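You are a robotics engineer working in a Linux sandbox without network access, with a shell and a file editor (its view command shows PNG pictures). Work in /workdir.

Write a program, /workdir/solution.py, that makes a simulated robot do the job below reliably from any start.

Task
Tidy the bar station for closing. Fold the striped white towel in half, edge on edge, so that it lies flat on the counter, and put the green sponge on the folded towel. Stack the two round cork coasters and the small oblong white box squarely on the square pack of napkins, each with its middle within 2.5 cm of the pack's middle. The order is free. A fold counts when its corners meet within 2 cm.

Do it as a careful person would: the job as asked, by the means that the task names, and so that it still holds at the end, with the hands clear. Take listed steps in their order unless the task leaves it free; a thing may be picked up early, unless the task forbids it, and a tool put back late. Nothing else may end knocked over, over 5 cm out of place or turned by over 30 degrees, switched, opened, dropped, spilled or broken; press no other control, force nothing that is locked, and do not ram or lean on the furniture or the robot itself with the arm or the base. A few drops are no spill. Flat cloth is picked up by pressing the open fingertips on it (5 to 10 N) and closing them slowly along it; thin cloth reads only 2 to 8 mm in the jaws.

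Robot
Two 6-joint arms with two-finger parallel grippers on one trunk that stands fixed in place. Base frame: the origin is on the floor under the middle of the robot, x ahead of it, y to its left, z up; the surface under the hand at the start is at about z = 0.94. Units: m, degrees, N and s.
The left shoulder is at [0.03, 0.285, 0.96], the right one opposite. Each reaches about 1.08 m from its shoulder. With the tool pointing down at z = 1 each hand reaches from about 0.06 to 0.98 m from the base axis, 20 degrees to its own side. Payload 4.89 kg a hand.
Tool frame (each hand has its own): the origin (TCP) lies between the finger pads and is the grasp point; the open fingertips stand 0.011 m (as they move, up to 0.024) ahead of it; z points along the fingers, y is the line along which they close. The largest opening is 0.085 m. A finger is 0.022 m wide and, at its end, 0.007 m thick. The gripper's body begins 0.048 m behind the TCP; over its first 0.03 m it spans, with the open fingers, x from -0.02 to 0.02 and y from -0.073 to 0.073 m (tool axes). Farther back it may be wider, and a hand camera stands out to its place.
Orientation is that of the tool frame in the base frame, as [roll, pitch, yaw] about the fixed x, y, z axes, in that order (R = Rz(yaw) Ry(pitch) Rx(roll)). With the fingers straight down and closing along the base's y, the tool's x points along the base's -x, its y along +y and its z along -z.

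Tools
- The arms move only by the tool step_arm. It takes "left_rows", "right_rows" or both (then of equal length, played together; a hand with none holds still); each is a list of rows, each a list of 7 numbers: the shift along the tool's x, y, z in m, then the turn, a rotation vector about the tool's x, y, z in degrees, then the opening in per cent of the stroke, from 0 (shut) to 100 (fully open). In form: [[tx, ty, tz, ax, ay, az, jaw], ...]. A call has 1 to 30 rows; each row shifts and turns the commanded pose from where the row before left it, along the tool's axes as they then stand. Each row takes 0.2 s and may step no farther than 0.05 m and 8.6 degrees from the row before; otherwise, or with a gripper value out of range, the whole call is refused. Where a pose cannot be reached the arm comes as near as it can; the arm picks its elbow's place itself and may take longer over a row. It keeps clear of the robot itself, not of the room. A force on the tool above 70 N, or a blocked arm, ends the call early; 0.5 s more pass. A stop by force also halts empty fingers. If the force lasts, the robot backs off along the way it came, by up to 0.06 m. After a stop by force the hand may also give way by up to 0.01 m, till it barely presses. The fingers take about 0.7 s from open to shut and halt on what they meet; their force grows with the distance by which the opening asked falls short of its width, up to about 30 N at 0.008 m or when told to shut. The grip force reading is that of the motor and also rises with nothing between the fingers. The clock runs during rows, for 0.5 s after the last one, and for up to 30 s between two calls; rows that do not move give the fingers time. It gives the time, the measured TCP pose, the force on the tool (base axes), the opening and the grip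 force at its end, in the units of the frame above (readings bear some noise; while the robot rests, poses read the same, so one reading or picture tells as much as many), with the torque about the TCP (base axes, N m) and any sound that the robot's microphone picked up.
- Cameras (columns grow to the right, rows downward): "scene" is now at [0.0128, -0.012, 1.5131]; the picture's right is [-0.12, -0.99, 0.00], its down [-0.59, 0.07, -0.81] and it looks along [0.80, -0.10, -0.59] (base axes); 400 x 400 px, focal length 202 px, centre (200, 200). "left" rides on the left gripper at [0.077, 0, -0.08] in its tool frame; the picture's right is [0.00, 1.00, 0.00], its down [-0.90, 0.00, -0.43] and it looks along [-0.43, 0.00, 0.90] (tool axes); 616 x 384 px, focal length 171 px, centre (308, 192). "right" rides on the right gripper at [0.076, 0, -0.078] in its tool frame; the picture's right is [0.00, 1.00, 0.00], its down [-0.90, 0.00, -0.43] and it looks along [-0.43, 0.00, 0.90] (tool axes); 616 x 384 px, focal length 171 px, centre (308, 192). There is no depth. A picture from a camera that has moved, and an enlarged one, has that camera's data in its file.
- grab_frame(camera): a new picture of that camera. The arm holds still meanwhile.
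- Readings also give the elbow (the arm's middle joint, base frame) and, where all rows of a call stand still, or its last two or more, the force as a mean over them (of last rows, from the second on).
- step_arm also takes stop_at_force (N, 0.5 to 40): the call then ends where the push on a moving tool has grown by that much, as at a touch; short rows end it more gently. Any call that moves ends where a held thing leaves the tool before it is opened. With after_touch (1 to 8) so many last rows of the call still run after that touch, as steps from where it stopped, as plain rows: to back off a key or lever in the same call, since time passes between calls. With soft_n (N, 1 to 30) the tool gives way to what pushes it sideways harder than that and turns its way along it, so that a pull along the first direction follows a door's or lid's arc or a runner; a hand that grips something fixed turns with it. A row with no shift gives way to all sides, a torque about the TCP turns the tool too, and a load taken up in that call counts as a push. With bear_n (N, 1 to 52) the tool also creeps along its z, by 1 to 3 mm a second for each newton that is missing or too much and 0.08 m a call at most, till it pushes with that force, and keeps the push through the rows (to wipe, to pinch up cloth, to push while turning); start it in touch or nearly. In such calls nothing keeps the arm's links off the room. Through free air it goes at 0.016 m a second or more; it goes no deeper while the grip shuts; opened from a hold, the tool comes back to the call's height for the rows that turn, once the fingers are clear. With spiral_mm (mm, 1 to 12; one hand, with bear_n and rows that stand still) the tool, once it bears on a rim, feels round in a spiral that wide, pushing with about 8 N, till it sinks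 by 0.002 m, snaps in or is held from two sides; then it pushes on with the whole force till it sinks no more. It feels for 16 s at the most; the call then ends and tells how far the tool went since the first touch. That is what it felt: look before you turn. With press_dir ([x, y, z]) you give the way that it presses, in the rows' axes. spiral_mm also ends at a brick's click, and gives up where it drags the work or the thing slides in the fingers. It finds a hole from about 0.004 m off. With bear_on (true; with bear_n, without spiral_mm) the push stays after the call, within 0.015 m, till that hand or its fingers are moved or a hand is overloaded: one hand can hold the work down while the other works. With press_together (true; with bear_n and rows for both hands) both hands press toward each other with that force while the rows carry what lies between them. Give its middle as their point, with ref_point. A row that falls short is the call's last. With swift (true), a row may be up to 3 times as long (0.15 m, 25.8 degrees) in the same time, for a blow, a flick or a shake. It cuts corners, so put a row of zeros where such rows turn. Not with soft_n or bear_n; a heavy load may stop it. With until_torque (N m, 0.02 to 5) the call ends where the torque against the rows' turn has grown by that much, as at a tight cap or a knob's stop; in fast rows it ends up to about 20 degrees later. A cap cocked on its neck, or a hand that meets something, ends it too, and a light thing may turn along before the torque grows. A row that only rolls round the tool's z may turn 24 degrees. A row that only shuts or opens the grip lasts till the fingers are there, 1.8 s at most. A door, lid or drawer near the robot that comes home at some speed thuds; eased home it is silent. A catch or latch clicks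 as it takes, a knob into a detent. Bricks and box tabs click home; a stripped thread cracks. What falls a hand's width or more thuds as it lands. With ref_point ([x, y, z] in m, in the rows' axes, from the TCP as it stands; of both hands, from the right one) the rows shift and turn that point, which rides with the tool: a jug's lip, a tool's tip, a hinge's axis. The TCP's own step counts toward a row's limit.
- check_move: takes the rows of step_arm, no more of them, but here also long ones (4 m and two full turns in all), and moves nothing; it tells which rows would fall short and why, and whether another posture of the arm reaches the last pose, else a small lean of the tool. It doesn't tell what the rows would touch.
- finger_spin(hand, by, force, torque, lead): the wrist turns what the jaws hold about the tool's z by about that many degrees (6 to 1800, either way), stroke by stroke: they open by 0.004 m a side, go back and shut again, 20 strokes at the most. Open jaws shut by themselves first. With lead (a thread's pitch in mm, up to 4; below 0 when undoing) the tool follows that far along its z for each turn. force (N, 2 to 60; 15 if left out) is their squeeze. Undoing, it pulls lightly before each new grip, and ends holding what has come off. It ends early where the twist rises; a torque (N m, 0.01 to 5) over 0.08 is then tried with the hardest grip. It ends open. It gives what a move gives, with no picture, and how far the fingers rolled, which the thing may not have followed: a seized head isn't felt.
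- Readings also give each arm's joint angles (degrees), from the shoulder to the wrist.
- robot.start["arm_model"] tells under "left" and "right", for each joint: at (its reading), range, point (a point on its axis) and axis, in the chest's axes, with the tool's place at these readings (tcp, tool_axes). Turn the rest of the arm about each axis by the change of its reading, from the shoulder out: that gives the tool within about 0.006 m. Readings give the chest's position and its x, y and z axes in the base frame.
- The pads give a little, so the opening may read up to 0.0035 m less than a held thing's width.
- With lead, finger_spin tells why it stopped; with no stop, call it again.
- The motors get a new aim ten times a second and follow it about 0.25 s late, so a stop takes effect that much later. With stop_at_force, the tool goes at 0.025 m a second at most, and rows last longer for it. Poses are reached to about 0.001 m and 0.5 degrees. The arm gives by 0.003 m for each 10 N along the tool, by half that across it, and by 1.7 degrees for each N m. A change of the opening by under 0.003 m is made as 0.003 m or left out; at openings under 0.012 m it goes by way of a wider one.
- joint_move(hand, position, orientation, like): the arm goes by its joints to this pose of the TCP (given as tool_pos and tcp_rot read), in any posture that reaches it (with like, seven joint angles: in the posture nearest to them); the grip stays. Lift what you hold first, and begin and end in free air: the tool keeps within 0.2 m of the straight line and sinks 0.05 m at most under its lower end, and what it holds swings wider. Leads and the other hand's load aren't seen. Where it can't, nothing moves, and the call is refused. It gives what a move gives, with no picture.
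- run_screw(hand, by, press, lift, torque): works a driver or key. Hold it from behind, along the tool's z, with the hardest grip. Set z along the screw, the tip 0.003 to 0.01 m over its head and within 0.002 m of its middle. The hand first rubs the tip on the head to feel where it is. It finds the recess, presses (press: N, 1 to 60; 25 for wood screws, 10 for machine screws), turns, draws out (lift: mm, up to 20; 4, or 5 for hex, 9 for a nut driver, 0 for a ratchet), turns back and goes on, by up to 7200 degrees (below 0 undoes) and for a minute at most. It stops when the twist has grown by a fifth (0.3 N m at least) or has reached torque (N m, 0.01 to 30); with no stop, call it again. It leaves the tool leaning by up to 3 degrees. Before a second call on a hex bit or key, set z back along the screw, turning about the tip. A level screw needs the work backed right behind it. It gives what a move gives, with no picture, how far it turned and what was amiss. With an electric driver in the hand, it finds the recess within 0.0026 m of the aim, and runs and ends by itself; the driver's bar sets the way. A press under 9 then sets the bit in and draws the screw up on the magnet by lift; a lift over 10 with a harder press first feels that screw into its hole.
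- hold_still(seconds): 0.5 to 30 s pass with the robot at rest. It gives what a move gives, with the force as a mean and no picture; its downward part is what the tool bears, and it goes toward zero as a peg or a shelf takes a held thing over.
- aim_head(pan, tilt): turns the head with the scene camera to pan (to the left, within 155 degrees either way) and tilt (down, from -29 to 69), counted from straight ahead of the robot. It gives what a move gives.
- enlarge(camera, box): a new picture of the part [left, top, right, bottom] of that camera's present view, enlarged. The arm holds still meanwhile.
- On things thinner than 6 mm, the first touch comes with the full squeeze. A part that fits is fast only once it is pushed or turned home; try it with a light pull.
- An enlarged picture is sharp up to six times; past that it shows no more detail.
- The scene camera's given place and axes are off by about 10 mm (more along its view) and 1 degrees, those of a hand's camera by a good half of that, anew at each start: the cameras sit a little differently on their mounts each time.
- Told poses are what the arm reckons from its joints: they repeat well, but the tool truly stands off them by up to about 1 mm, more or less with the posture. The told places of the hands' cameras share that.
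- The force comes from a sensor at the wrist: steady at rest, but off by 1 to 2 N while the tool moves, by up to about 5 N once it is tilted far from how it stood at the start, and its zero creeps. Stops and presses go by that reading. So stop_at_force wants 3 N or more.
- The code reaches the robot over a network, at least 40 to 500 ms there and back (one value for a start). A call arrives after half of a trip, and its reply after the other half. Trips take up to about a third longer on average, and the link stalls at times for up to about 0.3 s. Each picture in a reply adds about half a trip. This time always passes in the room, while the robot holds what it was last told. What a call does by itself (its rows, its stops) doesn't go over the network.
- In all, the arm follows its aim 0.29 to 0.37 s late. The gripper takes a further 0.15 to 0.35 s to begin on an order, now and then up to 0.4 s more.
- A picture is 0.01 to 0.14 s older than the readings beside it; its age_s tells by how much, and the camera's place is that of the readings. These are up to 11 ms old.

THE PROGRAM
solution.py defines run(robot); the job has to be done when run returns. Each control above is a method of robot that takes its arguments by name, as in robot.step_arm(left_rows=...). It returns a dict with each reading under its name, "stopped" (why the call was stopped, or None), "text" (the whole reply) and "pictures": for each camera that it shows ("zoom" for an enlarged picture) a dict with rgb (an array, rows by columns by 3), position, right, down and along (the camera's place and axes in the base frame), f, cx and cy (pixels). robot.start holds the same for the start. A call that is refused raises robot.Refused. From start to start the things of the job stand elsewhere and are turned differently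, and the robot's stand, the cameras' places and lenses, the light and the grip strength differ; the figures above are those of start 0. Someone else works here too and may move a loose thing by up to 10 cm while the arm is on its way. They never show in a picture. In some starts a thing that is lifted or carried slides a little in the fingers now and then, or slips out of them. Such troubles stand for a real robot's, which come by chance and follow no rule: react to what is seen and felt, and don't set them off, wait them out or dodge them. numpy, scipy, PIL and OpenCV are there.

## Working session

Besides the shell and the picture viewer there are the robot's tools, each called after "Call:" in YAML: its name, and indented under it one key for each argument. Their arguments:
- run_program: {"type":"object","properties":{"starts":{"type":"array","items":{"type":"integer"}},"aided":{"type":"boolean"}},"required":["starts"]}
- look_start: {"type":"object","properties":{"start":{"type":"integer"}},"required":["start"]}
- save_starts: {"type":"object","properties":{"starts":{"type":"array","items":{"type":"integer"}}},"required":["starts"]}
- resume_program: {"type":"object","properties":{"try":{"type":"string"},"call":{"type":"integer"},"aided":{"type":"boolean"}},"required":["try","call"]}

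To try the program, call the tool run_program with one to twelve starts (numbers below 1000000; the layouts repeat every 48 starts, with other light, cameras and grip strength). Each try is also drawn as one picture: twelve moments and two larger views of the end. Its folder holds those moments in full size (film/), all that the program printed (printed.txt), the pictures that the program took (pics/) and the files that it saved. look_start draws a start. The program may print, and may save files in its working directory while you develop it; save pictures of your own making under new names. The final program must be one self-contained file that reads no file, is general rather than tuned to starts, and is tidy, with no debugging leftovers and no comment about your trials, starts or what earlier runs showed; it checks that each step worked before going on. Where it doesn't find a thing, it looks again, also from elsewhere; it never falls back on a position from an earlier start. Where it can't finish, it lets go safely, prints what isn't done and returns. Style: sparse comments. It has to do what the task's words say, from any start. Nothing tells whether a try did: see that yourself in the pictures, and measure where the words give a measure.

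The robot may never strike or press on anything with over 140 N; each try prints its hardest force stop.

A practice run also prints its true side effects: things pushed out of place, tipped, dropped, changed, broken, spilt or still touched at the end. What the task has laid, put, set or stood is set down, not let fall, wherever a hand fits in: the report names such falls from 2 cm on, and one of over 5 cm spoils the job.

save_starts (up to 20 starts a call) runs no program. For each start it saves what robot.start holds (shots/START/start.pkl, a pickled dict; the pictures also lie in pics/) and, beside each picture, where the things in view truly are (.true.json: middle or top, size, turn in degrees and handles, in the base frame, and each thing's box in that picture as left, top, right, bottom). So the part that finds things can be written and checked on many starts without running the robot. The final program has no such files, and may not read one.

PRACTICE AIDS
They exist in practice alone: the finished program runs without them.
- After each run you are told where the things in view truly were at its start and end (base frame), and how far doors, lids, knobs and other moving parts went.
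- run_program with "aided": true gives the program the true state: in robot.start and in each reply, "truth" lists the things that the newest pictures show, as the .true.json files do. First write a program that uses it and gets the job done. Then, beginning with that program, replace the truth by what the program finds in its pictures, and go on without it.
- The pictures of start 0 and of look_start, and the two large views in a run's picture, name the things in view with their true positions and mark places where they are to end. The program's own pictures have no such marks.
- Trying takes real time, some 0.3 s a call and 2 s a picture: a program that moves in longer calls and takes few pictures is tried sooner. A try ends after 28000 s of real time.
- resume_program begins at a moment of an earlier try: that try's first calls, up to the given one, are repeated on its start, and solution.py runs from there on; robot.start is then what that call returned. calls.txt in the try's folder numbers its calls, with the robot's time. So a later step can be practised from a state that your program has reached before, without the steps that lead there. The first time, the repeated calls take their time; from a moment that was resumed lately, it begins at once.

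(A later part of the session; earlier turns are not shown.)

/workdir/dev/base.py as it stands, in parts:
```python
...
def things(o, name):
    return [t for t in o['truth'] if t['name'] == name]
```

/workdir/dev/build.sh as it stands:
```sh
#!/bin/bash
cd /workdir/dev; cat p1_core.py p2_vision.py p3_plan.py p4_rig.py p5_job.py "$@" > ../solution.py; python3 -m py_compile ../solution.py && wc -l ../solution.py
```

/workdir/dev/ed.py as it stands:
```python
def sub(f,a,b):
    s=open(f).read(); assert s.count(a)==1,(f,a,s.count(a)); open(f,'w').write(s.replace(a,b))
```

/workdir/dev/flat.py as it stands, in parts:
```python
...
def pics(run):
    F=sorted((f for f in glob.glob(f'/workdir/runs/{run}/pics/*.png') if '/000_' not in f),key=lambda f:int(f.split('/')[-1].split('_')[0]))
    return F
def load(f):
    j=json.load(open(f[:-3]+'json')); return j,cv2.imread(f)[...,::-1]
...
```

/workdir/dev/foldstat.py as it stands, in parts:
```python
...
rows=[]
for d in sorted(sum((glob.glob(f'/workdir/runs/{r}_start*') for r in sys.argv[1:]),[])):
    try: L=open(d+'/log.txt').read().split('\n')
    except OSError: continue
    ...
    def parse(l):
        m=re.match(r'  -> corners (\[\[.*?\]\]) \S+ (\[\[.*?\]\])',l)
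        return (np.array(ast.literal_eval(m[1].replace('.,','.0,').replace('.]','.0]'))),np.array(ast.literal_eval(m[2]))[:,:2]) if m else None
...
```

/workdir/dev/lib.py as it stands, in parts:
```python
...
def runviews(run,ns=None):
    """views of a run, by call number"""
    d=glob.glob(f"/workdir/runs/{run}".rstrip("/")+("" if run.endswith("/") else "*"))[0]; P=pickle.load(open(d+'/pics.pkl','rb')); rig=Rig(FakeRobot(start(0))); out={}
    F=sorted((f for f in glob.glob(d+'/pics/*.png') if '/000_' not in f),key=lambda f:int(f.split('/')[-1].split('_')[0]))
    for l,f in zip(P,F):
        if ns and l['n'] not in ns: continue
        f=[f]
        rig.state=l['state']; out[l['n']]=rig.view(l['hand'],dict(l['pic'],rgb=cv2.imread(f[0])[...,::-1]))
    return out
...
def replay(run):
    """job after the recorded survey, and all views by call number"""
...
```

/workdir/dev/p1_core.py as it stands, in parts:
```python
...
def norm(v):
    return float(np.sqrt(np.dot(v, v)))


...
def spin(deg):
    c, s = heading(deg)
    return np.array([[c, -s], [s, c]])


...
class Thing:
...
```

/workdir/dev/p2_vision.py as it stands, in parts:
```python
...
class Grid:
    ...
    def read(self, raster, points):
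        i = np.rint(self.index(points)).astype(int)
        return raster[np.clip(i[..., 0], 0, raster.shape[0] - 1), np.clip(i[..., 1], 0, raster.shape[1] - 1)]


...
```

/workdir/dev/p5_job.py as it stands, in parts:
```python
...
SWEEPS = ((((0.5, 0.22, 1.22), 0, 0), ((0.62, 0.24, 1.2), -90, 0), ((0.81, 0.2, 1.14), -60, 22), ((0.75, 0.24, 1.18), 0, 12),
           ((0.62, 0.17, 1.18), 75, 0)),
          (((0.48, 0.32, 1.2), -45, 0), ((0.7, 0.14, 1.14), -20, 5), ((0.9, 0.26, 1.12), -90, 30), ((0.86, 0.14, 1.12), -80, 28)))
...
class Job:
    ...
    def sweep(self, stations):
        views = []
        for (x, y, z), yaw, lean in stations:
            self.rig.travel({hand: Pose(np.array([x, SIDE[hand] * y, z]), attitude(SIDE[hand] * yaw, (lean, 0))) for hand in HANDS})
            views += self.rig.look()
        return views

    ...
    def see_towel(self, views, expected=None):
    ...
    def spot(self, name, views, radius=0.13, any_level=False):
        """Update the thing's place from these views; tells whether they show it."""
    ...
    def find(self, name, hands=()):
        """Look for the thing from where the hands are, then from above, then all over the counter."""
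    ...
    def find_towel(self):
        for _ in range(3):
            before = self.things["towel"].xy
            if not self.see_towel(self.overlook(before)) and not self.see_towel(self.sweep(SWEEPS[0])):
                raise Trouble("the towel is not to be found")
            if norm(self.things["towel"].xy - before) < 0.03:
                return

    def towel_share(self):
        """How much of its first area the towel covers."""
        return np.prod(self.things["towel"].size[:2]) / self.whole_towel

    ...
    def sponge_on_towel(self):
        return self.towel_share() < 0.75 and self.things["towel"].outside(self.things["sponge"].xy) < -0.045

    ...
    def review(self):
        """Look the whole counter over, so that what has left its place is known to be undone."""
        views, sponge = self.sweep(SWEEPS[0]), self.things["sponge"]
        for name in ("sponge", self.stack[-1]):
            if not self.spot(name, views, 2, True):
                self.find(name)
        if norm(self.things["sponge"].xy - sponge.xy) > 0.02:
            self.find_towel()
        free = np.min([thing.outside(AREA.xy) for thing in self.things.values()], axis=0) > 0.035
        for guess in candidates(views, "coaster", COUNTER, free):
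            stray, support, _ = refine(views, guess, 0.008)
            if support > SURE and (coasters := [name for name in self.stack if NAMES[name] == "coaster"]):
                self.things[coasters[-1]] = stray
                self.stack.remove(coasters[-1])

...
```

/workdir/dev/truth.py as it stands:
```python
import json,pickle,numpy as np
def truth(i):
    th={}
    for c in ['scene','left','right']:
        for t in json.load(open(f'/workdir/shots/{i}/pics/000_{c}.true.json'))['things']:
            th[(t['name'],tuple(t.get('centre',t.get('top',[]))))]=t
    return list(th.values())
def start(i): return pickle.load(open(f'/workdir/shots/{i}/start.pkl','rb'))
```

View /workdir/m1.png

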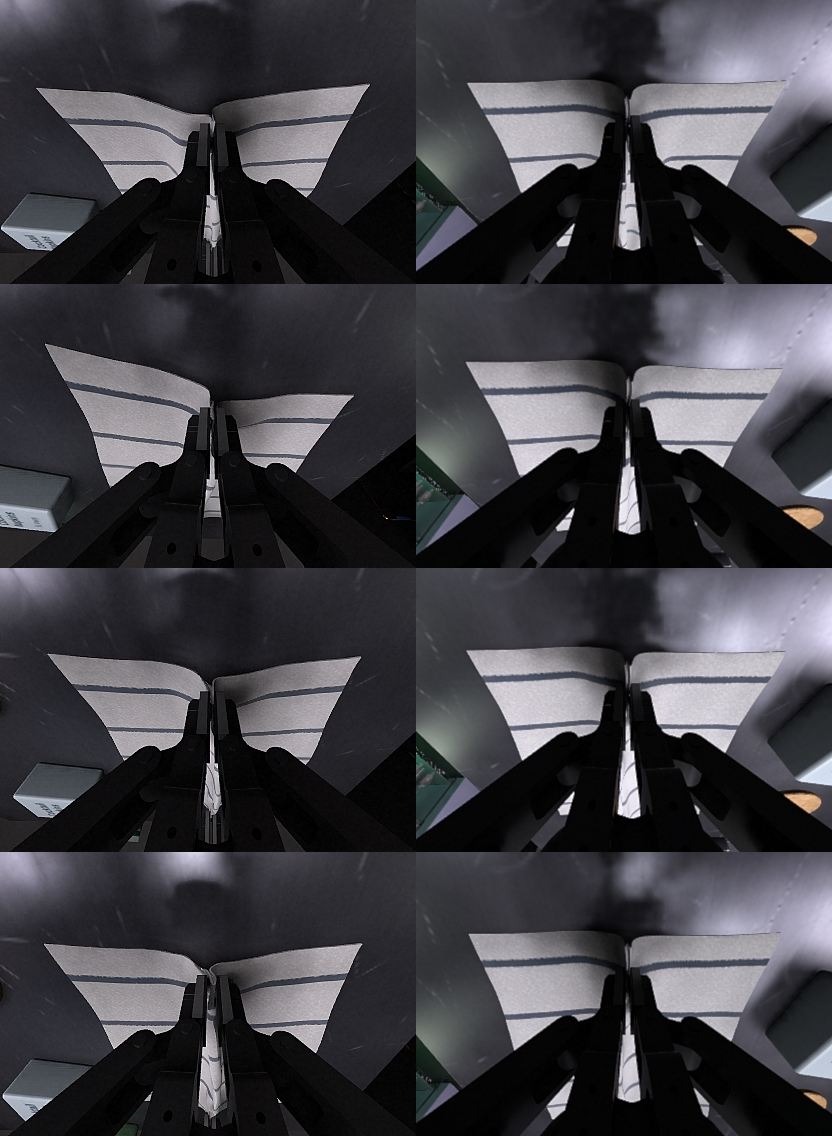

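View /workdir/runs/038_start106/film.png

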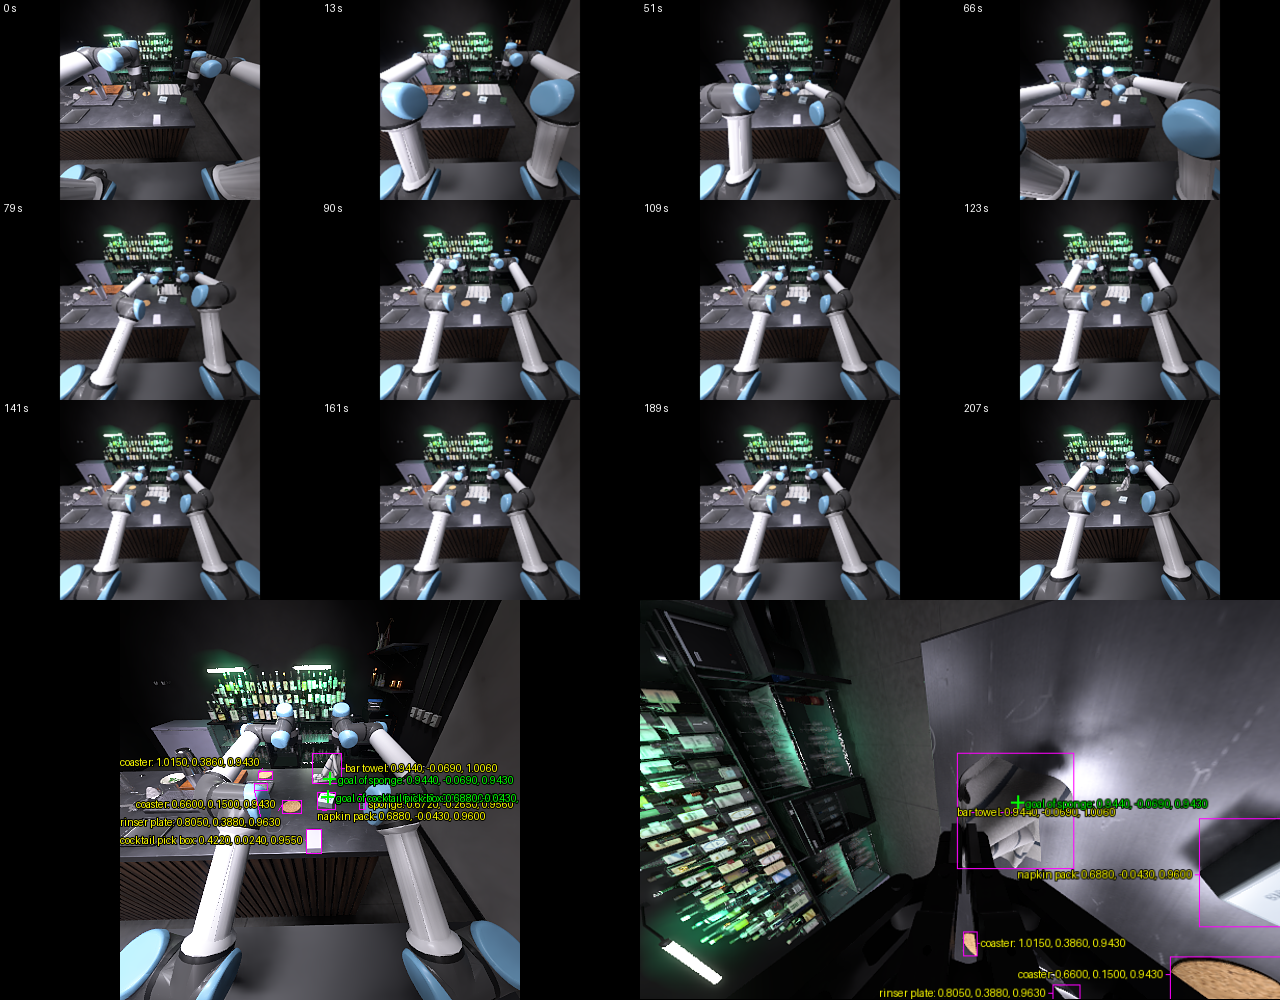

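```bash
cd /workdir/dev; cat > t31.py <<'E'
from lib import *
for s in range(49,57):
    S=pickle.load(open(f'/workdir/runs/037_start{s}/samples.pkl','rb')); print(s)
    for r in S:
        K,t=r['top']; K2,t2=r['down']; a=r['across']; l=spin(90)@a
        f=lambda K,t,i,h:np.round(1000*np.array([(K[i]-t[h])[:2]@a,(K[i]-t[h])[:2]@l,K[i][2]-t[h][2]])).astype(int)
        print('  ',r['v'],'top: c3',f(K,t,3,'right'),'c0',f(K,t,0,'right'),'c2',f(K,t,2,'left'),'c1',f(K,t,1,'left'),' down c3',f(K2,t2,3,'right'),'c0',f(K2,t2,0,'right'))
E
python3 t31.py
```

```text
49
   B top: c3 [ -19  -19 -131] c0 [  -4  -21 -123] c2 [   2   24 -136] c1 [  14   23 -113]  down c3 [125 -24 -13] c0 [120 -23 -11]
   E top: c3 [ -32  -17 -126] c0 [  -8  -21 -123] c2 [  -7   26 -134] c1 [   3   24 -115]  down c3 [124 -23 -13] c0 [122 -22 -11]
   D top: c3 [ -25  -17 -129] c0 [  -6  -20 -123] c2 [  -8   26 -135] c1 [  18   22 -109]  down c3 [124 -24 -14] c0 [120 -22 -12]
   A top: c3 [ -26  -18 -129] c0 [ -11  -20 -123] c2 [ -13   24 -134] c1 [  10   24 -107]  down c3 [124 -23 -13] c0 [121 -22 -11]
   E top: c3 [ -31  -18 -126] c0 [  -8  -21 -124] c2 [ -10   26 -134] c1 [  13   22 -104]  down c3 [123 -22 -13] c0 [121 -22 -11]
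   C top: c3 [ -23  -18 -129] c0 [  -2  -20 -124] c2 [  -4   24 -135] c1 [  23   19 -101]  down c3 [ 87 -15 -14] c0 [118 -19 -13]
   D top: c3 [ -26  -16 -116] c0 [  -2  -20 -124] c2 [  -6   25 -135] c1 [  18   20 -101]  down c3 [ 86 -13 -13] c0 [119 -20  -8]
   F top: c3 [ -28  -15 -114] c0 [  -3  -20 -125] c2 [  -4   26 -135] c1 [  21   21 -101]  down c3 [ 86 -13 -14] c0 [119 -20  -9]
   C top: c3 [ -28  -15 -113] c0 [  -3  -21 -124] c2 [  -5   25 -136] c1 [  23   20 -100]  down c3 [ 86 -15 -12] c0 [121 -19 -12]
   B top: c3 [ -28  -15 -112] c0 [  -4  -20 -124] c2 [  -8   25 -135] c1 [  22   20 -101]  down c3 [ 86 -14 -14] c0 [120 -21  -9]
   F top: c3 [ -29  -15 -112] c0 [  -6  -20 -124] c2 [  -2   26 -135] c1 [  24   19 -100]  down c3 [ 85 -13 -14] c0 [119 -20  -8]
   A top: c3 [ -27  -16 -112] c0 [  -7  -21 -124] c2 [  -9   25 -135] c1 [  16   23 -101]  down c3 [ 88 -12 -12] c0 [120 -21  -6]
50
   B top: c3 [ -16  -19 -134] c0 [   4  -19 -127] c2 [   3   26 -135] c1 [  16   24 -111]  down c3 [129 -20 -14] c0 [123 -19 -12]
   E top: c3 [ -20  -19 -134] c0 [   0  -21 -127] c2 [  -7   26 -135] c1 [   4   24 -114]  down c3 [129 -19 -12] c0 [124 -20 -10]
   C top: c3 [ -17  -20 -135] c0 [   8  -20 -126] c2 [  -7   26 -135] c1 [  14   23 -112]  down c3 [130 -20 -14] c0 [123 -20 -12]
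   D top: c3 [ -14  -19 -136] c0 [   4  -19 -127] c2 [ -11   25 -134] c1 [  18   23 -109]  down c3 [130 -21 -13] c0 [123 -20 -11]
   F top: c3 [  -5  -20 -136] c0 [   4  -19 -126] c2 [  -9   25 -134] c1 [  18   23 -108]  down c3 [130 -21 -13] c0 [123 -21 -11]
   B top: c3 [ -16  -20 -135] c0 [   7  -21 -126] c2 [  -9   26 -134] c1 [  19   23 -107]  down c3 [130 -19 -13] c0 [123 -19 -11]
   D top: c3 [  -9  -19 -135] c0 [   8  -20 -126] c2 [  -9   25 -135] c1 [  13   24 -109]  down c3 [129 -21 -13] c0 [122 -20 -11]
   A top: c3 [  -6  -20 -136] c0 [   7  -20 -126] c2 [ -14   26 -134] c1 [   9   26 -109]  down c3 [130 -20 -12] c0 [123 -20 -10]
   A top: c3 [  -5  -20 -136] c0 [  10  -18 -126] c2 [  -8   25 -135] c1 [   6   25 -109]  down c3 [130 -21 -13] c0 [123 -21 -11]
   F top: c3 [  -7  -19 -136] c0 [   9  -19 -126] c2 [  -8   27 -134] c1 [  16   24 -108]  down c3 [130 -21 -13] c0 [123 -20 -11]
   C top: c3 [  -9  -18 -136] c0 [   8  -18 -126] c2 [  -6   26 -135] c1 [  16   23 -108]  down c3 [130 -20 -14] c0 [123 -19 -12]
   E top: c3 [ -23  -17 -135] c0 [   3  -20 -128] c2 [  -9   27 -134] c1 [   9   24 -109]  down c3 [129 -20 -12] c0 [124 -20 -10]
51
   C top: c3 [ -14  -20 -130] c0 [   1  -24 -126] c2 [  -4   22 -137] c1 [   0   21 -122]  down c3 [127 -22 -13] c0 [125 -24 -11]
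   E top: c3 [ -22  -21 -129] c0 [  -7  -24 -127] c2 [  -8   23 -136] c1 [   2   22 -122]  down c3 [127 -22 -13] c0 [125 -23 -11]
   F top: c3 [ -10  -21 -131] c0 [  -1  -24 -126] c2 [  -2   23 -137] c1 [   1   22 -123]  down c3 [127 -23 -13] c0 [126 -23 -11]
   D top: c3 [ -16  -21 -131] c0 [  -5  -24 -126] c2 [  -5   24 -137] c1 [  -2   23 -123]  down c3 [128 -21 -12] c0 [125 -22 -10]
   E top: c3 [ -24  -20 -129] c0 [  -6  -23 -127] c2 [  -7   25 -136] c1 [   4   23 -122]  down c3 [127 -23 -14] c0 [125 -23 -12]
   B top: c3 [ -12  -20 -131] c0 [  -2  -24 -126] c2 [  -2   24 -137] c1 [   1   23 -122]  down c3 [128 -23 -13] c0 [125 -23 -11]
   F top: c3 [ -12  -21 -131] c0 [  -2  -24 -126] c2 [  -1   24 -137] c1 [   2   23 -123]  down c3 [128 -23 -13] c0 [126 -23 -11]
   B top: c3 [ -10  -19 -132] c0 [   1  -23 -126] c2 [  -1   24 -137] c1 [   2   23 -122]  down c3 [128 -23 -13] c0 [125 -24 -11]
   A top: c3 [ -15  -20 -130] c0 [  -5  -23 -126] c2 [ -11   23 -137] c1 [  -7   22 -123]  down c3 [127 -22 -13] c0 [125 -23 -11]
   C top: c3 [ -12  -20 -131] c0 [   0  -23 -125] c2 [  -1   24 -137] c1 [   2   23 -123]  down c3 [127 -23 -14] c0 [124 -24 -12]
   D top: c3 [ -18  -20 -131] c0 [  -8  -24 -126] c2 [  -4   24 -137] c1 [  -1   23 -123]  down c3 [128 -21 -13] c0 [124 -22 -11]
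   A top: c3 [ -14  -20 -131] c0 [  -3  -24 -126] c2 [  -8   24 -137] c1 [  -4   23 -123]  down c3 [128 -22 -13] c0 [125 -23 -11]
52
   F top: c3 [ -15  -18 -131] c0 [   0  -24 -125] c2 [  -1   24 -135] c1 [   9   22 -122]  down c3 [128 -20 -12] c0 [126 -22 -10]
   A top: c3 [ -14  -20 -131] c0 [  -4  -23 -126] c2 [  -9   25 -135] c1 [   0   22 -122]  down c3 [128 -21 -13] c0 [125 -23 -11]
   E top: c3 [ -24  -20 -129] c0 [  -7  -24 -126] c2 [ -10   24 -135] c1 [   9   21 -122]  down c3 [129 -20 -11] c0 [126 -23  -9]
   E top: c3 [ -21  -19 -130] c0 [  -7  -23 -127] c2 [ -10   23 -135] c1 [   5   21 -122]  down c3 [128 -21 -12] c0 [126 -22 -10]
   D top: c3 [ -16  -19 -131] c0 [  -5  -23 -125] c2 [ -11   24 -135] c1 [  -1   21 -123]  down c3 [128 -22 -13] c0 [125 -24 -11]
   D top: c3 [ -16  -21 -130] c0 [  -5  -25 -124] c2 [  -5   23 -137] c1 [  -1   22 -122]  down c3 [128 -22 -13] c0 [124 -23 -11]
   B top: c3 [ -15  -20 -131] c0 [  -4  -24 -126] c2 [  -5   24 -136] c1 [   0   23 -122]  down c3 [127 -22 -13] c0 [124 -23 -11]
   A top: c3 [ -12  -21 -131] c0 [  -1  -23 -126] c2 [  -8   22 -136] c1 [  -4   21 -121]  down c3 [128 -23 -13] c0 [125 -24 -11]
   C top: c3 [ -18  -19 -131] c0 [  -7  -24 -125] c2 [  -3   24 -136] c1 [   3   22 -122]  down c3 [128 -22 -13] c0 [124 -23 -11]
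   C top: c3 [ -13  -19 -131] c0 [  -2  -23 -125] c2 [  -4   25 -136] c1 [   1   23 -121]  down c3 [128 -23 -14] c0 [125 -24 -12]
   F top: c3 [ -15  -19 -131] c0 [  -4  -24 -125] c2 [  -3   24 -137] c1 [   3   22 -122]  down c3 [128 -22 -13] c0 [126 -23 -11]
   B top: c3 [ -13  -19 -131] c0 [  -2  -23 -125] c2 [  -2   24 -136] c1 [   1   22 -122]  down c3 [128 -21 -13] c0 [125 -22 -11]
53
   A top: c3 [ -24  -20 -129] c0 [  -1  -24 -124] c2 [ -14   22 -135] c1 [  -6   22 -121]  down c3 [127 -23 -13] c0 [124 -24 -11]
   B top: c3 [ -14  -20 -130] c0 [  -4  -24 -123] c2 [  -3   24 -136] c1 [   0   22 -121]  down c3 [127 -22 -13] c0 [122 -24 -11]
   E top: c3 [ -23  -19 -129] c0 [  -6  -24 -124] c2 [  -5   24 -135] c1 [   5   22 -121]  down c3 [127 -22 -14] c0 [123 -24 -12]
   F top: c3 [ -17  -20 -130] c0 [  -6  -25 -123] c2 [  -5   23 -136] c1 [   0   21 -122]  down c3 [126 -23 -13] c0 [122 -24 -11]
   F top: c3 [ -18  -19 -130] c0 [  -8  -24 -123] c2 [  -3   25 -136] c1 [   0   22 -121]  down c3 [126 -23 -13] c0 [123 -25 -11]
   B top: c3 [ -13  -19 -131] c0 [  -3  -23 -124] c2 [  -4   24 -136] c1 [  -1   22 -122]  down c3 [126 -22 -13] c0 [122 -24 -11]
   A top: c3 [ -18  -19 -130] c0 [  -8  -23 -123] c2 [ -12   24 -135] c1 [  -8   22 -121]  down c3 [127 -21 -12] c0 [123 -22 -10]
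   C top: c3 [ -13  -19 -130] c0 [  -2  -24 -123] c2 [  -4   23 -136] c1 [  -1   21 -122]  down c3 [127 -22 -13] c0 [122 -24 -11]
   E top: c3 [ -20  -18 -130] c0 [  -7  -23 -124] c2 [  -8   24 -135] c1 [   2   23 -121]  down c3 [127 -21 -13] c0 [123 -23 -11]
   D top: c3 [ -15  -19 -130] c0 [  -3  -23 -124] c2 [  -7   24 -136] c1 [  -3   22 -121]  down c3 [127 -23 -12] c0 [123 -25 -10]
   C top: c3 [ -15  -18 -130] c0 [  -5  -24 -123] c2 [  -3   25 -135] c1 [   0   22 -121]  down c3 [125 -22 -14] c0 [121 -24 -12]
   D top: c3 [ -18  -18 -130] c0 [  -6  -23 -123] c2 [  -8   24 -136] c1 [  -4   22 -121]  down c3 [126 -21 -12] c0 [121 -23 -10]
54
   A top: c3 [ -19  -21 -131] c0 [ -13  -24 -126] c2 [ -26   23 -131] c1 [   2   20 -123]  down c3 [126 -21 -14] c0 [125 -25 -12]
   A top: c3 [ -10  -20 -131] c0 [  -5  -23 -126] c2 [ -26   23 -130] c1 [  -3   22 -122]  down c3 [128 -22 -13] c0 [124 -25 -11]
   F top: c3 [ -10  -20 -132] c0 [  -4  -23 -127] c2 [ -20   23 -132] c1 [  -1   22 -122]  down c3 [127 -22 -14] c0 [125 -25 -12]
   C top: c3 [  -7  -20 -132] c0 [  -2  -24 -126] c2 [ -17   23 -132] c1 [   1   22 -122]  down c3 [ 88 -17 -13] c0 [123 -23 -10]
   E top: c3 [ -27  -18 -122] c0 [  -9  -22 -128] c2 [ -10   24 -131] c1 [  13   21 -122]  down c3 [ 90 -18 -12] c0 [124 -23 -11]
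   B top: c3 [ -24  -19 -119] c0 [  -6  -24 -127] c2 [ -15   25 -131] c1 [  11   22 -121]  down c3 [ 90 -17 -12] c0 [123 -23 -13]
   D top: c3 [ -28  -18 -118] c0 [ -12  -24 -126] c2 [ -13   24 -132] c1 [   7   21 -122]  down c3 [ 91 -18 -13] c0 [123 -24 -14]
   B top: c3 [ -27  -17 -118] c0 [ -11  -23 -126] c2 [  -8   25 -132] c1 [  13   21 -121]  down c3 [ 91 -18 -12] c0 [123 -24 -13]
   D top: c3 [ -28  -19 -118] c0 [ -12  -23 -126] c2 [ -13   24 -132] c1 [  11   20 -122]  down c3 [ 90 -17 -12] c0 [123 -24 -13]
   F top: c3 [ -24  -18 -119] c0 [  -8  -23 -126] c2 [ -10   25 -132] c1 [  15   20 -121]  down c3 [ 91 -18 -11] c0 [124 -24 -12]
   E top: c3 [ -27  -19 -117] c0 [ -12  -24 -126] c2 [ -13   25 -131] c1 [  10   20 -122]  down c3 [ 91 -19 -12] c0 [124 -24 -13]
   C top: c3 [ -29  -18 -119] c0 [ -13  -23 -126] c2 [ -20   26 -130] c1 [   3   23 -120]  down c3 [ 91 -18 -13] c0 [122 -23 -14]
55
   B top: c3 [ -12  -20 -133] c0 [  -3  -21 -125] c2 [ -10   24 -135] c1 [   6   25 -113]  down c3 [130 -19 -13] c0 [124 -21 -11]
   C top: c3 [ -17  -19 -132] c0 [  -9  -21 -125] c2 [ -11   26 -134] c1 [   3   25 -112]  down c3 [130 -20 -13] c0 [124 -20 -11]
   A top: c3 [ -14  -19 -133] c0 [  -5  -19 -124] c2 [ -16   25 -134] c1 [  -1   25 -113]  down c3 [130 -19 -14] c0 [124 -19 -12]
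   C top: c3 [ -15  -19 -132] c0 [  -6  -21 -124] c2 [ -10   25 -135] c1 [   2   25 -113]  down c3 [130 -18 -13] c0 [124 -18 -11]
   F top: c3 [ -16  -19 -133] c0 [  -7  -20 -125] c2 [ -10   26 -135] c1 [   5   25 -113]  down c3 [131 -19 -12] c0 [125 -19 -10]
   A top: c3 [ -15  -19 -133] c0 [  -8  -21 -124] c2 [ -15   25 -134] c1 [   5   25 -112]  down c3 [131 -19 -13] c0 [125 -19 -11]
   D top: c3 [ -18  -19 -133] c0 [  -9  -21 -125] c2 [ -10   26 -135] c1 [   7   24 -112]  down c3 [131 -20 -13] c0 [124 -20 -11]
   E top: c3 [ -16  -19 -132] c0 [  -6  -21 -126] c2 [ -11   26 -135] c1 [   5   24 -113]  down c3 [130 -19 -12] c0 [125 -19 -10]
   B top: c3 [ -16  -19 -133] c0 [  -7  -20 -125] c2 [  -8   26 -136] c1 [   8   25 -112]  down c3 [130 -20 -14] c0 [124 -20 -12]
   E top: c3 [ -18  -18 -133] c0 [  -8  -20 -126] c2 [  -9   25 -135] c1 [   4   24 -113]  down c3 [131 -20 -13] c0 [125 -20 -11]
   D top: c3 [ -16  -19 -133] c0 [  -8  -20 -125] c2 [ -10   25 -135] c1 [   9   25 -111]  down c3 [131 -19 -13] c0 [124 -19 -11]
   F top: c3 [ -14  -19 -133] c0 [  -5  -19 -125] c2 [  -5   25 -136] c1 [  11   24 -111]  down c3 [131 -20 -12] c0 [125 -19 -10]
56
   F top: c3 [ -19  -18 -131] c0 [  -1  -21 -123] c2 [  -1   24 -136] c1 [   7   24 -116]  down c3 [126 -22 -12] c0 [122 -21 -10]
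   E top: c3 [ -34  -18 -127] c0 [  -9  -22 -124] c2 [ -10   25 -135] c1 [  -3   25 -116]  down c3 [124 -21 -13] c0 [120 -20 -11]
   B top: c3 [ -23  -18 -129] c0 [  -3  -22 -123] c2 [  -8   24 -135] c1 [   3   24 -114]  down c3 [123 -22 -13] c0 [120 -20 -11]
   D top: c3 [ -22  -17 -129] c0 [  -4  -19 -123] c2 [  -5   24 -136] c1 [   9   24 -114]  down c3 [125 -22 -12] c0 [121 -21 -10]
   F top: c3 [ -26  -17 -129] c0 [  -2  -20 -124] c2 [  -6   25 -136] c1 [   9   24 -113]  down c3 [123 -21 -13] c0 [121 -20 -11]
   A top: c3 [ -24  -16 -130] c0 [ -10  -19 -124] c2 [  -9   25 -135] c1 [   6   25 -112]  down c3 [125 -22 -13] c0 [121 -21 -11]
   B top: c3 [ -26  -17 -129] c0 [  -3  -21 -124] c2 [  -4   25 -136] c1 [  10   23 -112]  down c3 [124 -22 -14] c0 [120 -21 -12]
   C top: c3 [ -28  -15 -129] c0 [  -3  -20 -124] c2 [  -4   25 -135] c1 [  10   24 -112]  down c3 [124 -22 -14] c0 [121 -21 -12]
   A top: c3 [ -23  -16 -130] c0 [  -9  -19 -124] c2 [  -9   25 -135] c1 [   5   25 -111]  down c3 [125 -22 -12] c0 [121 -20 -10]
   C top: c3 [ -26  -17 -129] c0 [   0  -21 -125] c2 [ -12   26 -135] c1 [   9   25 -111]  down c3 [124 -21 -13] c0 [121 -19 -11]
   D top: c3 [ -27  -15 -130] c0 [   0  -20 -125] c2 [  -5   25 -136] c1 [   9   24 -111]  down c3 [124 -21 -13] c0 [121 -20 -11]
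   E top: c3 [ -17  -20 -129] c0 [ -11  -22 -125] c2 [  -9   26 -136] c1 [   4   25 -113]  down c3 [125 -19 -14] c0 [122 -18 -12]
```

```bash
cd /workdir/dev; grep -h "bar towel now at" -B6 ../runs/0{26,28,29,30,32,33}_*/log.txt | grep -v '^  #\|refine' | awk '/now at/{print prev} {if($0!~/^ /&&$0!="--")prev=$0}' | sort | uniq -c; cat > t32.py <<'E'
from lib import *
import sys,re,ast
from multiprocessing import Pool
def one(d):
    try:
        job,V=replay(d.split('/')[-1]+'/')
    except Exception as e: return d,repr(e)
    L=open(d+'/log.txt').read().split('\n')
    c=[l for l in L if l.startswith('  -> corners')][-1]
    m=re.match(r'  -> corners (\[\[.*?\]\]) (\S+)',c); K=np.array(ast.literal_eval(m[1].replace('.,','.0,').replace('.]','.0]')))
    P=pickle.load(open(d+'/pics.pkl','rb')); after=[p for p in P if 'after' in p][-1]['after']
    for k,t in after.items(): job.things[k]=Thing(t['kind'],t['xy'],t['yaw'],t['foot'],t['size'])
    s0=job.towel_share(); xy=job.things['towel'].xy
    views=[V[n] for n in sorted(V)[-10:]]
    ok=job.see_towel(views)
    return d,(ok,round(s0,2),round(job.towel_share(),2),round(norm(job.things['towel'].xy-xy)*1000),job.sponge_on_towel())
with Pool(6) as p:
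    for r in p.imap(one,sorted(sum((glob.glob(f'/workdir/runs/{r}_start*') for r in ('028','030','033')),[]))): print(*r,flush=True)
E
nproc; timeout 560 python3 t32.py
```

```text
      1 
     17 find sponge
      1 fold
     38 lay
2
/workdir/runs/028_start10 (True, np.float64(0.51), np.float64(0.5), 5, np.True_)
/workdir/runs/028_start17 (True, np.float64(0.23), np.float64(0.51), 564, np.False_)
/workdir/runs/028_start18 (True, np.float64(0.55), np.float64(0.53), 2, np.True_)
/workdir/runs/028_start19 (True, np.float64(0.53), np.float64(0.51), 1, np.True_)
/workdir/runs/028_start20 (True, np.float64(0.52), np.float64(0.52), 2, np.True_)
/workdir/runs/028_start21 (True, np.float64(0.52), np.float64(0.52), 1, np.True_)
/workdir/runs/028_start22 (True, np.float64(0.54), np.float64(0.53), 1, np.True_)
/workdir/runs/028_start26 (True, np.float64(0.51), np.float64(0.51), 2, np.True_)
/workdir/runs/028_start27 (True, np.float64(0.53), np.float64(0.52), 1, np.True_)
/workdir/runs/028_start28 (True, np.float64(0.55), np.float64(0.54), 2, np.True_)
/workdir/runs/028_start29 (True, np.float64(0.51), np.float64(0.51), 2, np.True_)
/workdir/runs/028_start44 (True, np.float64(0.51), np.float64(0.51), 0, np.True_)
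/workdir/runs/030_start2 (True, np.float64(0.52), np.float64(0.51), 3, np.True_)
/workdir/runs/030_start3 (True, np.float64(0.51), np.float64(0.51), 2, np.True_)
/workdir/runs/030_start31 (True, np.float64(0.54), np.float64(0.53), 1, np.True_)
/workdir/runs/030_start32 (True, np.float64(0.49), np.float64(0.49), 0, np.True_)
/workdir/runs/030_start35 (True, np.float64(0.51), np.float64(0.51), 4, np.True_)
/workdir/runs/030_start38 (True, np.float64(0.53), np.float64(0.52), 3, np.True_)
/workdir/runs/030_start4 (True, np.float64(0.54), np.float64(0.52), 7, np.True_)
/workdir/runs/030_start40 (True, np.float64(0.55), np.float64(0.54), 2, np.True_)
/workdir/runs/030_start42 (True, np.float64(0.53), np.float64(0.52), 2, np.True_)
/workdir/runs/030_start47 (False, np.float64(0.37), np.float64(0.37), 0, np.True_)
/workdir/runs/030_start5 (True, np.float64(0.53), np.float64(0.53), 1, np.True_)
/workdir/runs/030_start6 (True, np.float64(0.52), np.float64(0.51), 1, np.True_)
/workdir/runs/033_start48 (True, np.float64(0.52), np.float64(0.5), 2, np.True_)
/workdir/runs/033_start65 (True, np.float64(0.52), np.float64(0.51), 2, np.True_)
/workdir/runs/033_start67 (True, np.float64(0.52), np.float64(0.51), 0, np.True_)
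/workdir/runs/033_start73 (True, np.float64(0.52), np.float64(0.51), 3, np.True_)
/workdir/runs/033_start82 (True, np.float64(0.52), np.float64(0.51), 4, np.True_)
/workdir/runs/033_start92 (True, np.float64(0.53), np.float64(0.51), 3, np.True_)grep: ../runs/029_*/log.txt: No such file or directory
```

```bash
cd /workdir/dev; for d in ../runs/0{26,28,30,32,33}_*; do awk -v d=$(basename $d) '/^[a-z]/{if($1!="see_towel"&&$1!="spot")prev=$0} /bar towel now at/{print d, prev, $7,$8,$9}' $d/log.txt; done | grep -v ' lay \| drag ' | head -30; grep -A1 "^see_towel" ../runs/028_start17/log.txt | grep corners | cut -c1-260; grep -A1 "^see_towel" ../runs/030_start47/log.txt | grep corners | cut -c1-260
```

```text
030_start47 fold [0.612, 0.18, 0.952]
030_start47 find sponge [0.584, 0.177, 0.948]
  -> corners [[0.411,0.24],[0.41,0.08],[0.69,0.07],[0.685,0.351]] [0.286,0.284] [[0.689, 0.074, 0.941], [0.692, 0.375, 0.941], [0.408, 0.383, 0.941], [0.406, 0.082, 0.943]] 0.943
  -> corners [[0.684,0.364],[0.508,0.35],[0.408,0.086],[0.688,0.076]] [0.284,0.302] [[0.689, 0.074, 0.941], [0.692, 0.375, 0.941], [0.408, 0.383, 0.941], [0.406, 0.082, 0.943]] 0.943
  -> corners [[0.684,0.364],[0.508,0.35],[0.408,0.086],[0.688,0.076]] [0.284,0.302] [[0.689, 0.074, 0.941], [0.692, 0.375, 0.941], [0.408, 0.383, 0.941], [0.406, 0.082, 0.943]] 0.943
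  -> corners [[0.418,0.38],[0.404,0.084],[0.689,0.072],[0.692,0.376]] [0.307,0.294] [[0.689, 0.074, 0.941], [0.692, 0.375, 0.941], [0.408, 0.383, 0.941], [0.406, 0.082, 0.943]] 0.943
  -> corners [[0.41,0.382],[0.406,0.086],[0.688,0.074],[0.692,0.378]] [0.314,0.29] [[0.689, 0.074, 0.941], [0.692, 0.375, 0.941], [0.408, 0.383, 0.941], [0.406, 0.082, 0.943]] 0.943
  -> corners [[0.414,0.382],[0.406,0.086],[0.686,0.072],[0.692,0.378]] [0.313,0.29] [[0.689, 0.074, 0.941], [0.692, 0.375, 0.941], [0.408, 0.383, 0.941], [0.406, 0.082, 0.943]] 0.943
  -> corners [[0.578,0.378],[0.444,0.358],[0.442,0.084],[0.576,0.078]] [0.144,0.304] [[0.576, 0.076, 0.943], [0.576, 0.378, 0.943], [0.579, 0.379, 0.941], [0.568, 0.078, 0.941]] 0.96
  -> corners [[0.665,-0.212],[0.611,-0.33],[0.735,-0.368],[0.777,-0.279]] [0.142,0.147] [[0.576, 0.076, 0.943], [0.576, 0.378, 0.943], [0.579, 0.379, 0.941], [0.568, 0.078, 0.941]] 0.96
  -> corners [[0.452,0.385],[0.439,0.083],[0.576,0.076],[0.58,0.377]] [0.306,0.148] [[0.576, 0.075, 0.943], [0.576, 0.377, 0.943], [0.579, 0.378, 0.941], [0.568, 0.077, 0.941]] 0.96
  -> corners [[0.41,0.374],[0.404,0.082],[0.686,0.076],[0.688,0.374]] [0.306,0.294] [[0.69, 0.073, 0.941], [0.692, 0.375, 0.941], [0.408, 0.383, 0.941], [0.406, 0.082, 0.943]] 0.943
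  -> corners [[0.408,0.38],[0.404,0.084],[0.686,0.076],[0.688,0.374]] [0.311,0.291] [[0.69, 0.073, 0.941], [0.692, 0.375, 0.941], [0.408, 0.383, 0.941], [0.406, 0.082, 0.943]] 0.943
  -> corners [[0.408,0.38],[0.404,0.084],[0.686,0.076],[0.688,0.374]] [0.311,0.291] [[0.69, 0.073, 0.941], [0.692, 0.375, 0.941], [0.408, 0.383, 0.941], [0.406, 0.082, 0.943]] 0.943
  -> corners [[0.408,0.382],[0.404,0.082],[0.688,0.074],[0.686,0.376]] [0.312,0.29] [[0.69, 0.073, 0.941], [0.692, 0.375, 0.941], [0.408, 0.383, 0.941], [0.406, 0.082, 0.943]] 0.943
  -> corners [[0.573,0.333],[0.584,0.043],[0.659,0.053],[0.66,0.317]] [0.291,0.137] [[0.59, 0.049, 0.941], [0.621, 0.304, 0.941], [0.616, 0.309, 0.942], [0.571, 0.089, 0.947]] 0.992
  -> corners [[0.655,0.319],[0.563,0.326],[0.584,0.051],[0.659,0.064]] [0.118,0.284] [[0.59, 0.049, 0.941], [0.621, 0.304, 0.941], [0.616, 0.309, 0.942], [0.571, 0.089, 0.947]] 0.992
```

```bash
cd /workdir/dev; python3 - <<'E'
from ed import sub
sub('p5_job.py','''        views, sponge = self.sweep(SWEEPS[0]), self.things["sponge"]
        for name in ("sponge", self.stack[-1]):
            if not self.spot(name, views, 2, True):
                self.find(name)
        if norm(self.things["sponge"].xy - sponge.xy) > 0.02:
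            self.find_towel()
''','''        views, before = self.sweep(SWEEPS[0]), self.things["towel"].xy
        if self.see_towel(views) and norm(self.things["towel"].xy - before) > 0.02:
            self.find_towel()
        for name in ("sponge", self.stack[-1]):
            if not self.spot(name, views, 2, True):
                self.find(name)
''')
E
./build.sh; cp ../solution.py old/final_c.py; diff old/final_b.py old/final_c.py; cat rep.py | head -40
```

```text
1473 ../solution.py
1414c1414,1416
<         views, sponge = self.sweep(SWEEPS[0]), self.things["sponge"]
---
>         views, before = self.sweep(SWEEPS[0]), self.things["towel"].xy
>         if self.see_towel(views) and norm(self.things["towel"].xy - before) > 0.02:
>             self.find_towel()
1418,1419d1419
<         if norm(self.things["sponge"].xy - sponge.xy) > 0.02:
<             self.find_towel()
"""summary of a batch from its logs"""
import sys,glob,re,ast,numpy as np
for d in sorted(glob.glob(f'/workdir/runs/{sys.argv[1]}_start*'),key=lambda d:int(d.split('start')[-1])):
    try: log=open(d+'/log.txt').read().split('\n')
    except OSError: log=[]
    T=[l.strip() for l in log if 'TROUBLE' in l]; T=[t for k,t in enumerate(T) if k==0 or t.split(' ',3)[3]!=T[k-1].split(' ',3)[3]]
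    print(d.split('/')[-1],{k:sum(l.startswith(k) for l in log) for k in ('drag','pinch','push','take','find ','review')},T, 'maxerr',max([float(m) for l in log for m in re.findall(r'-> True .* err ([\d.]+)',l)]+[0]))
```

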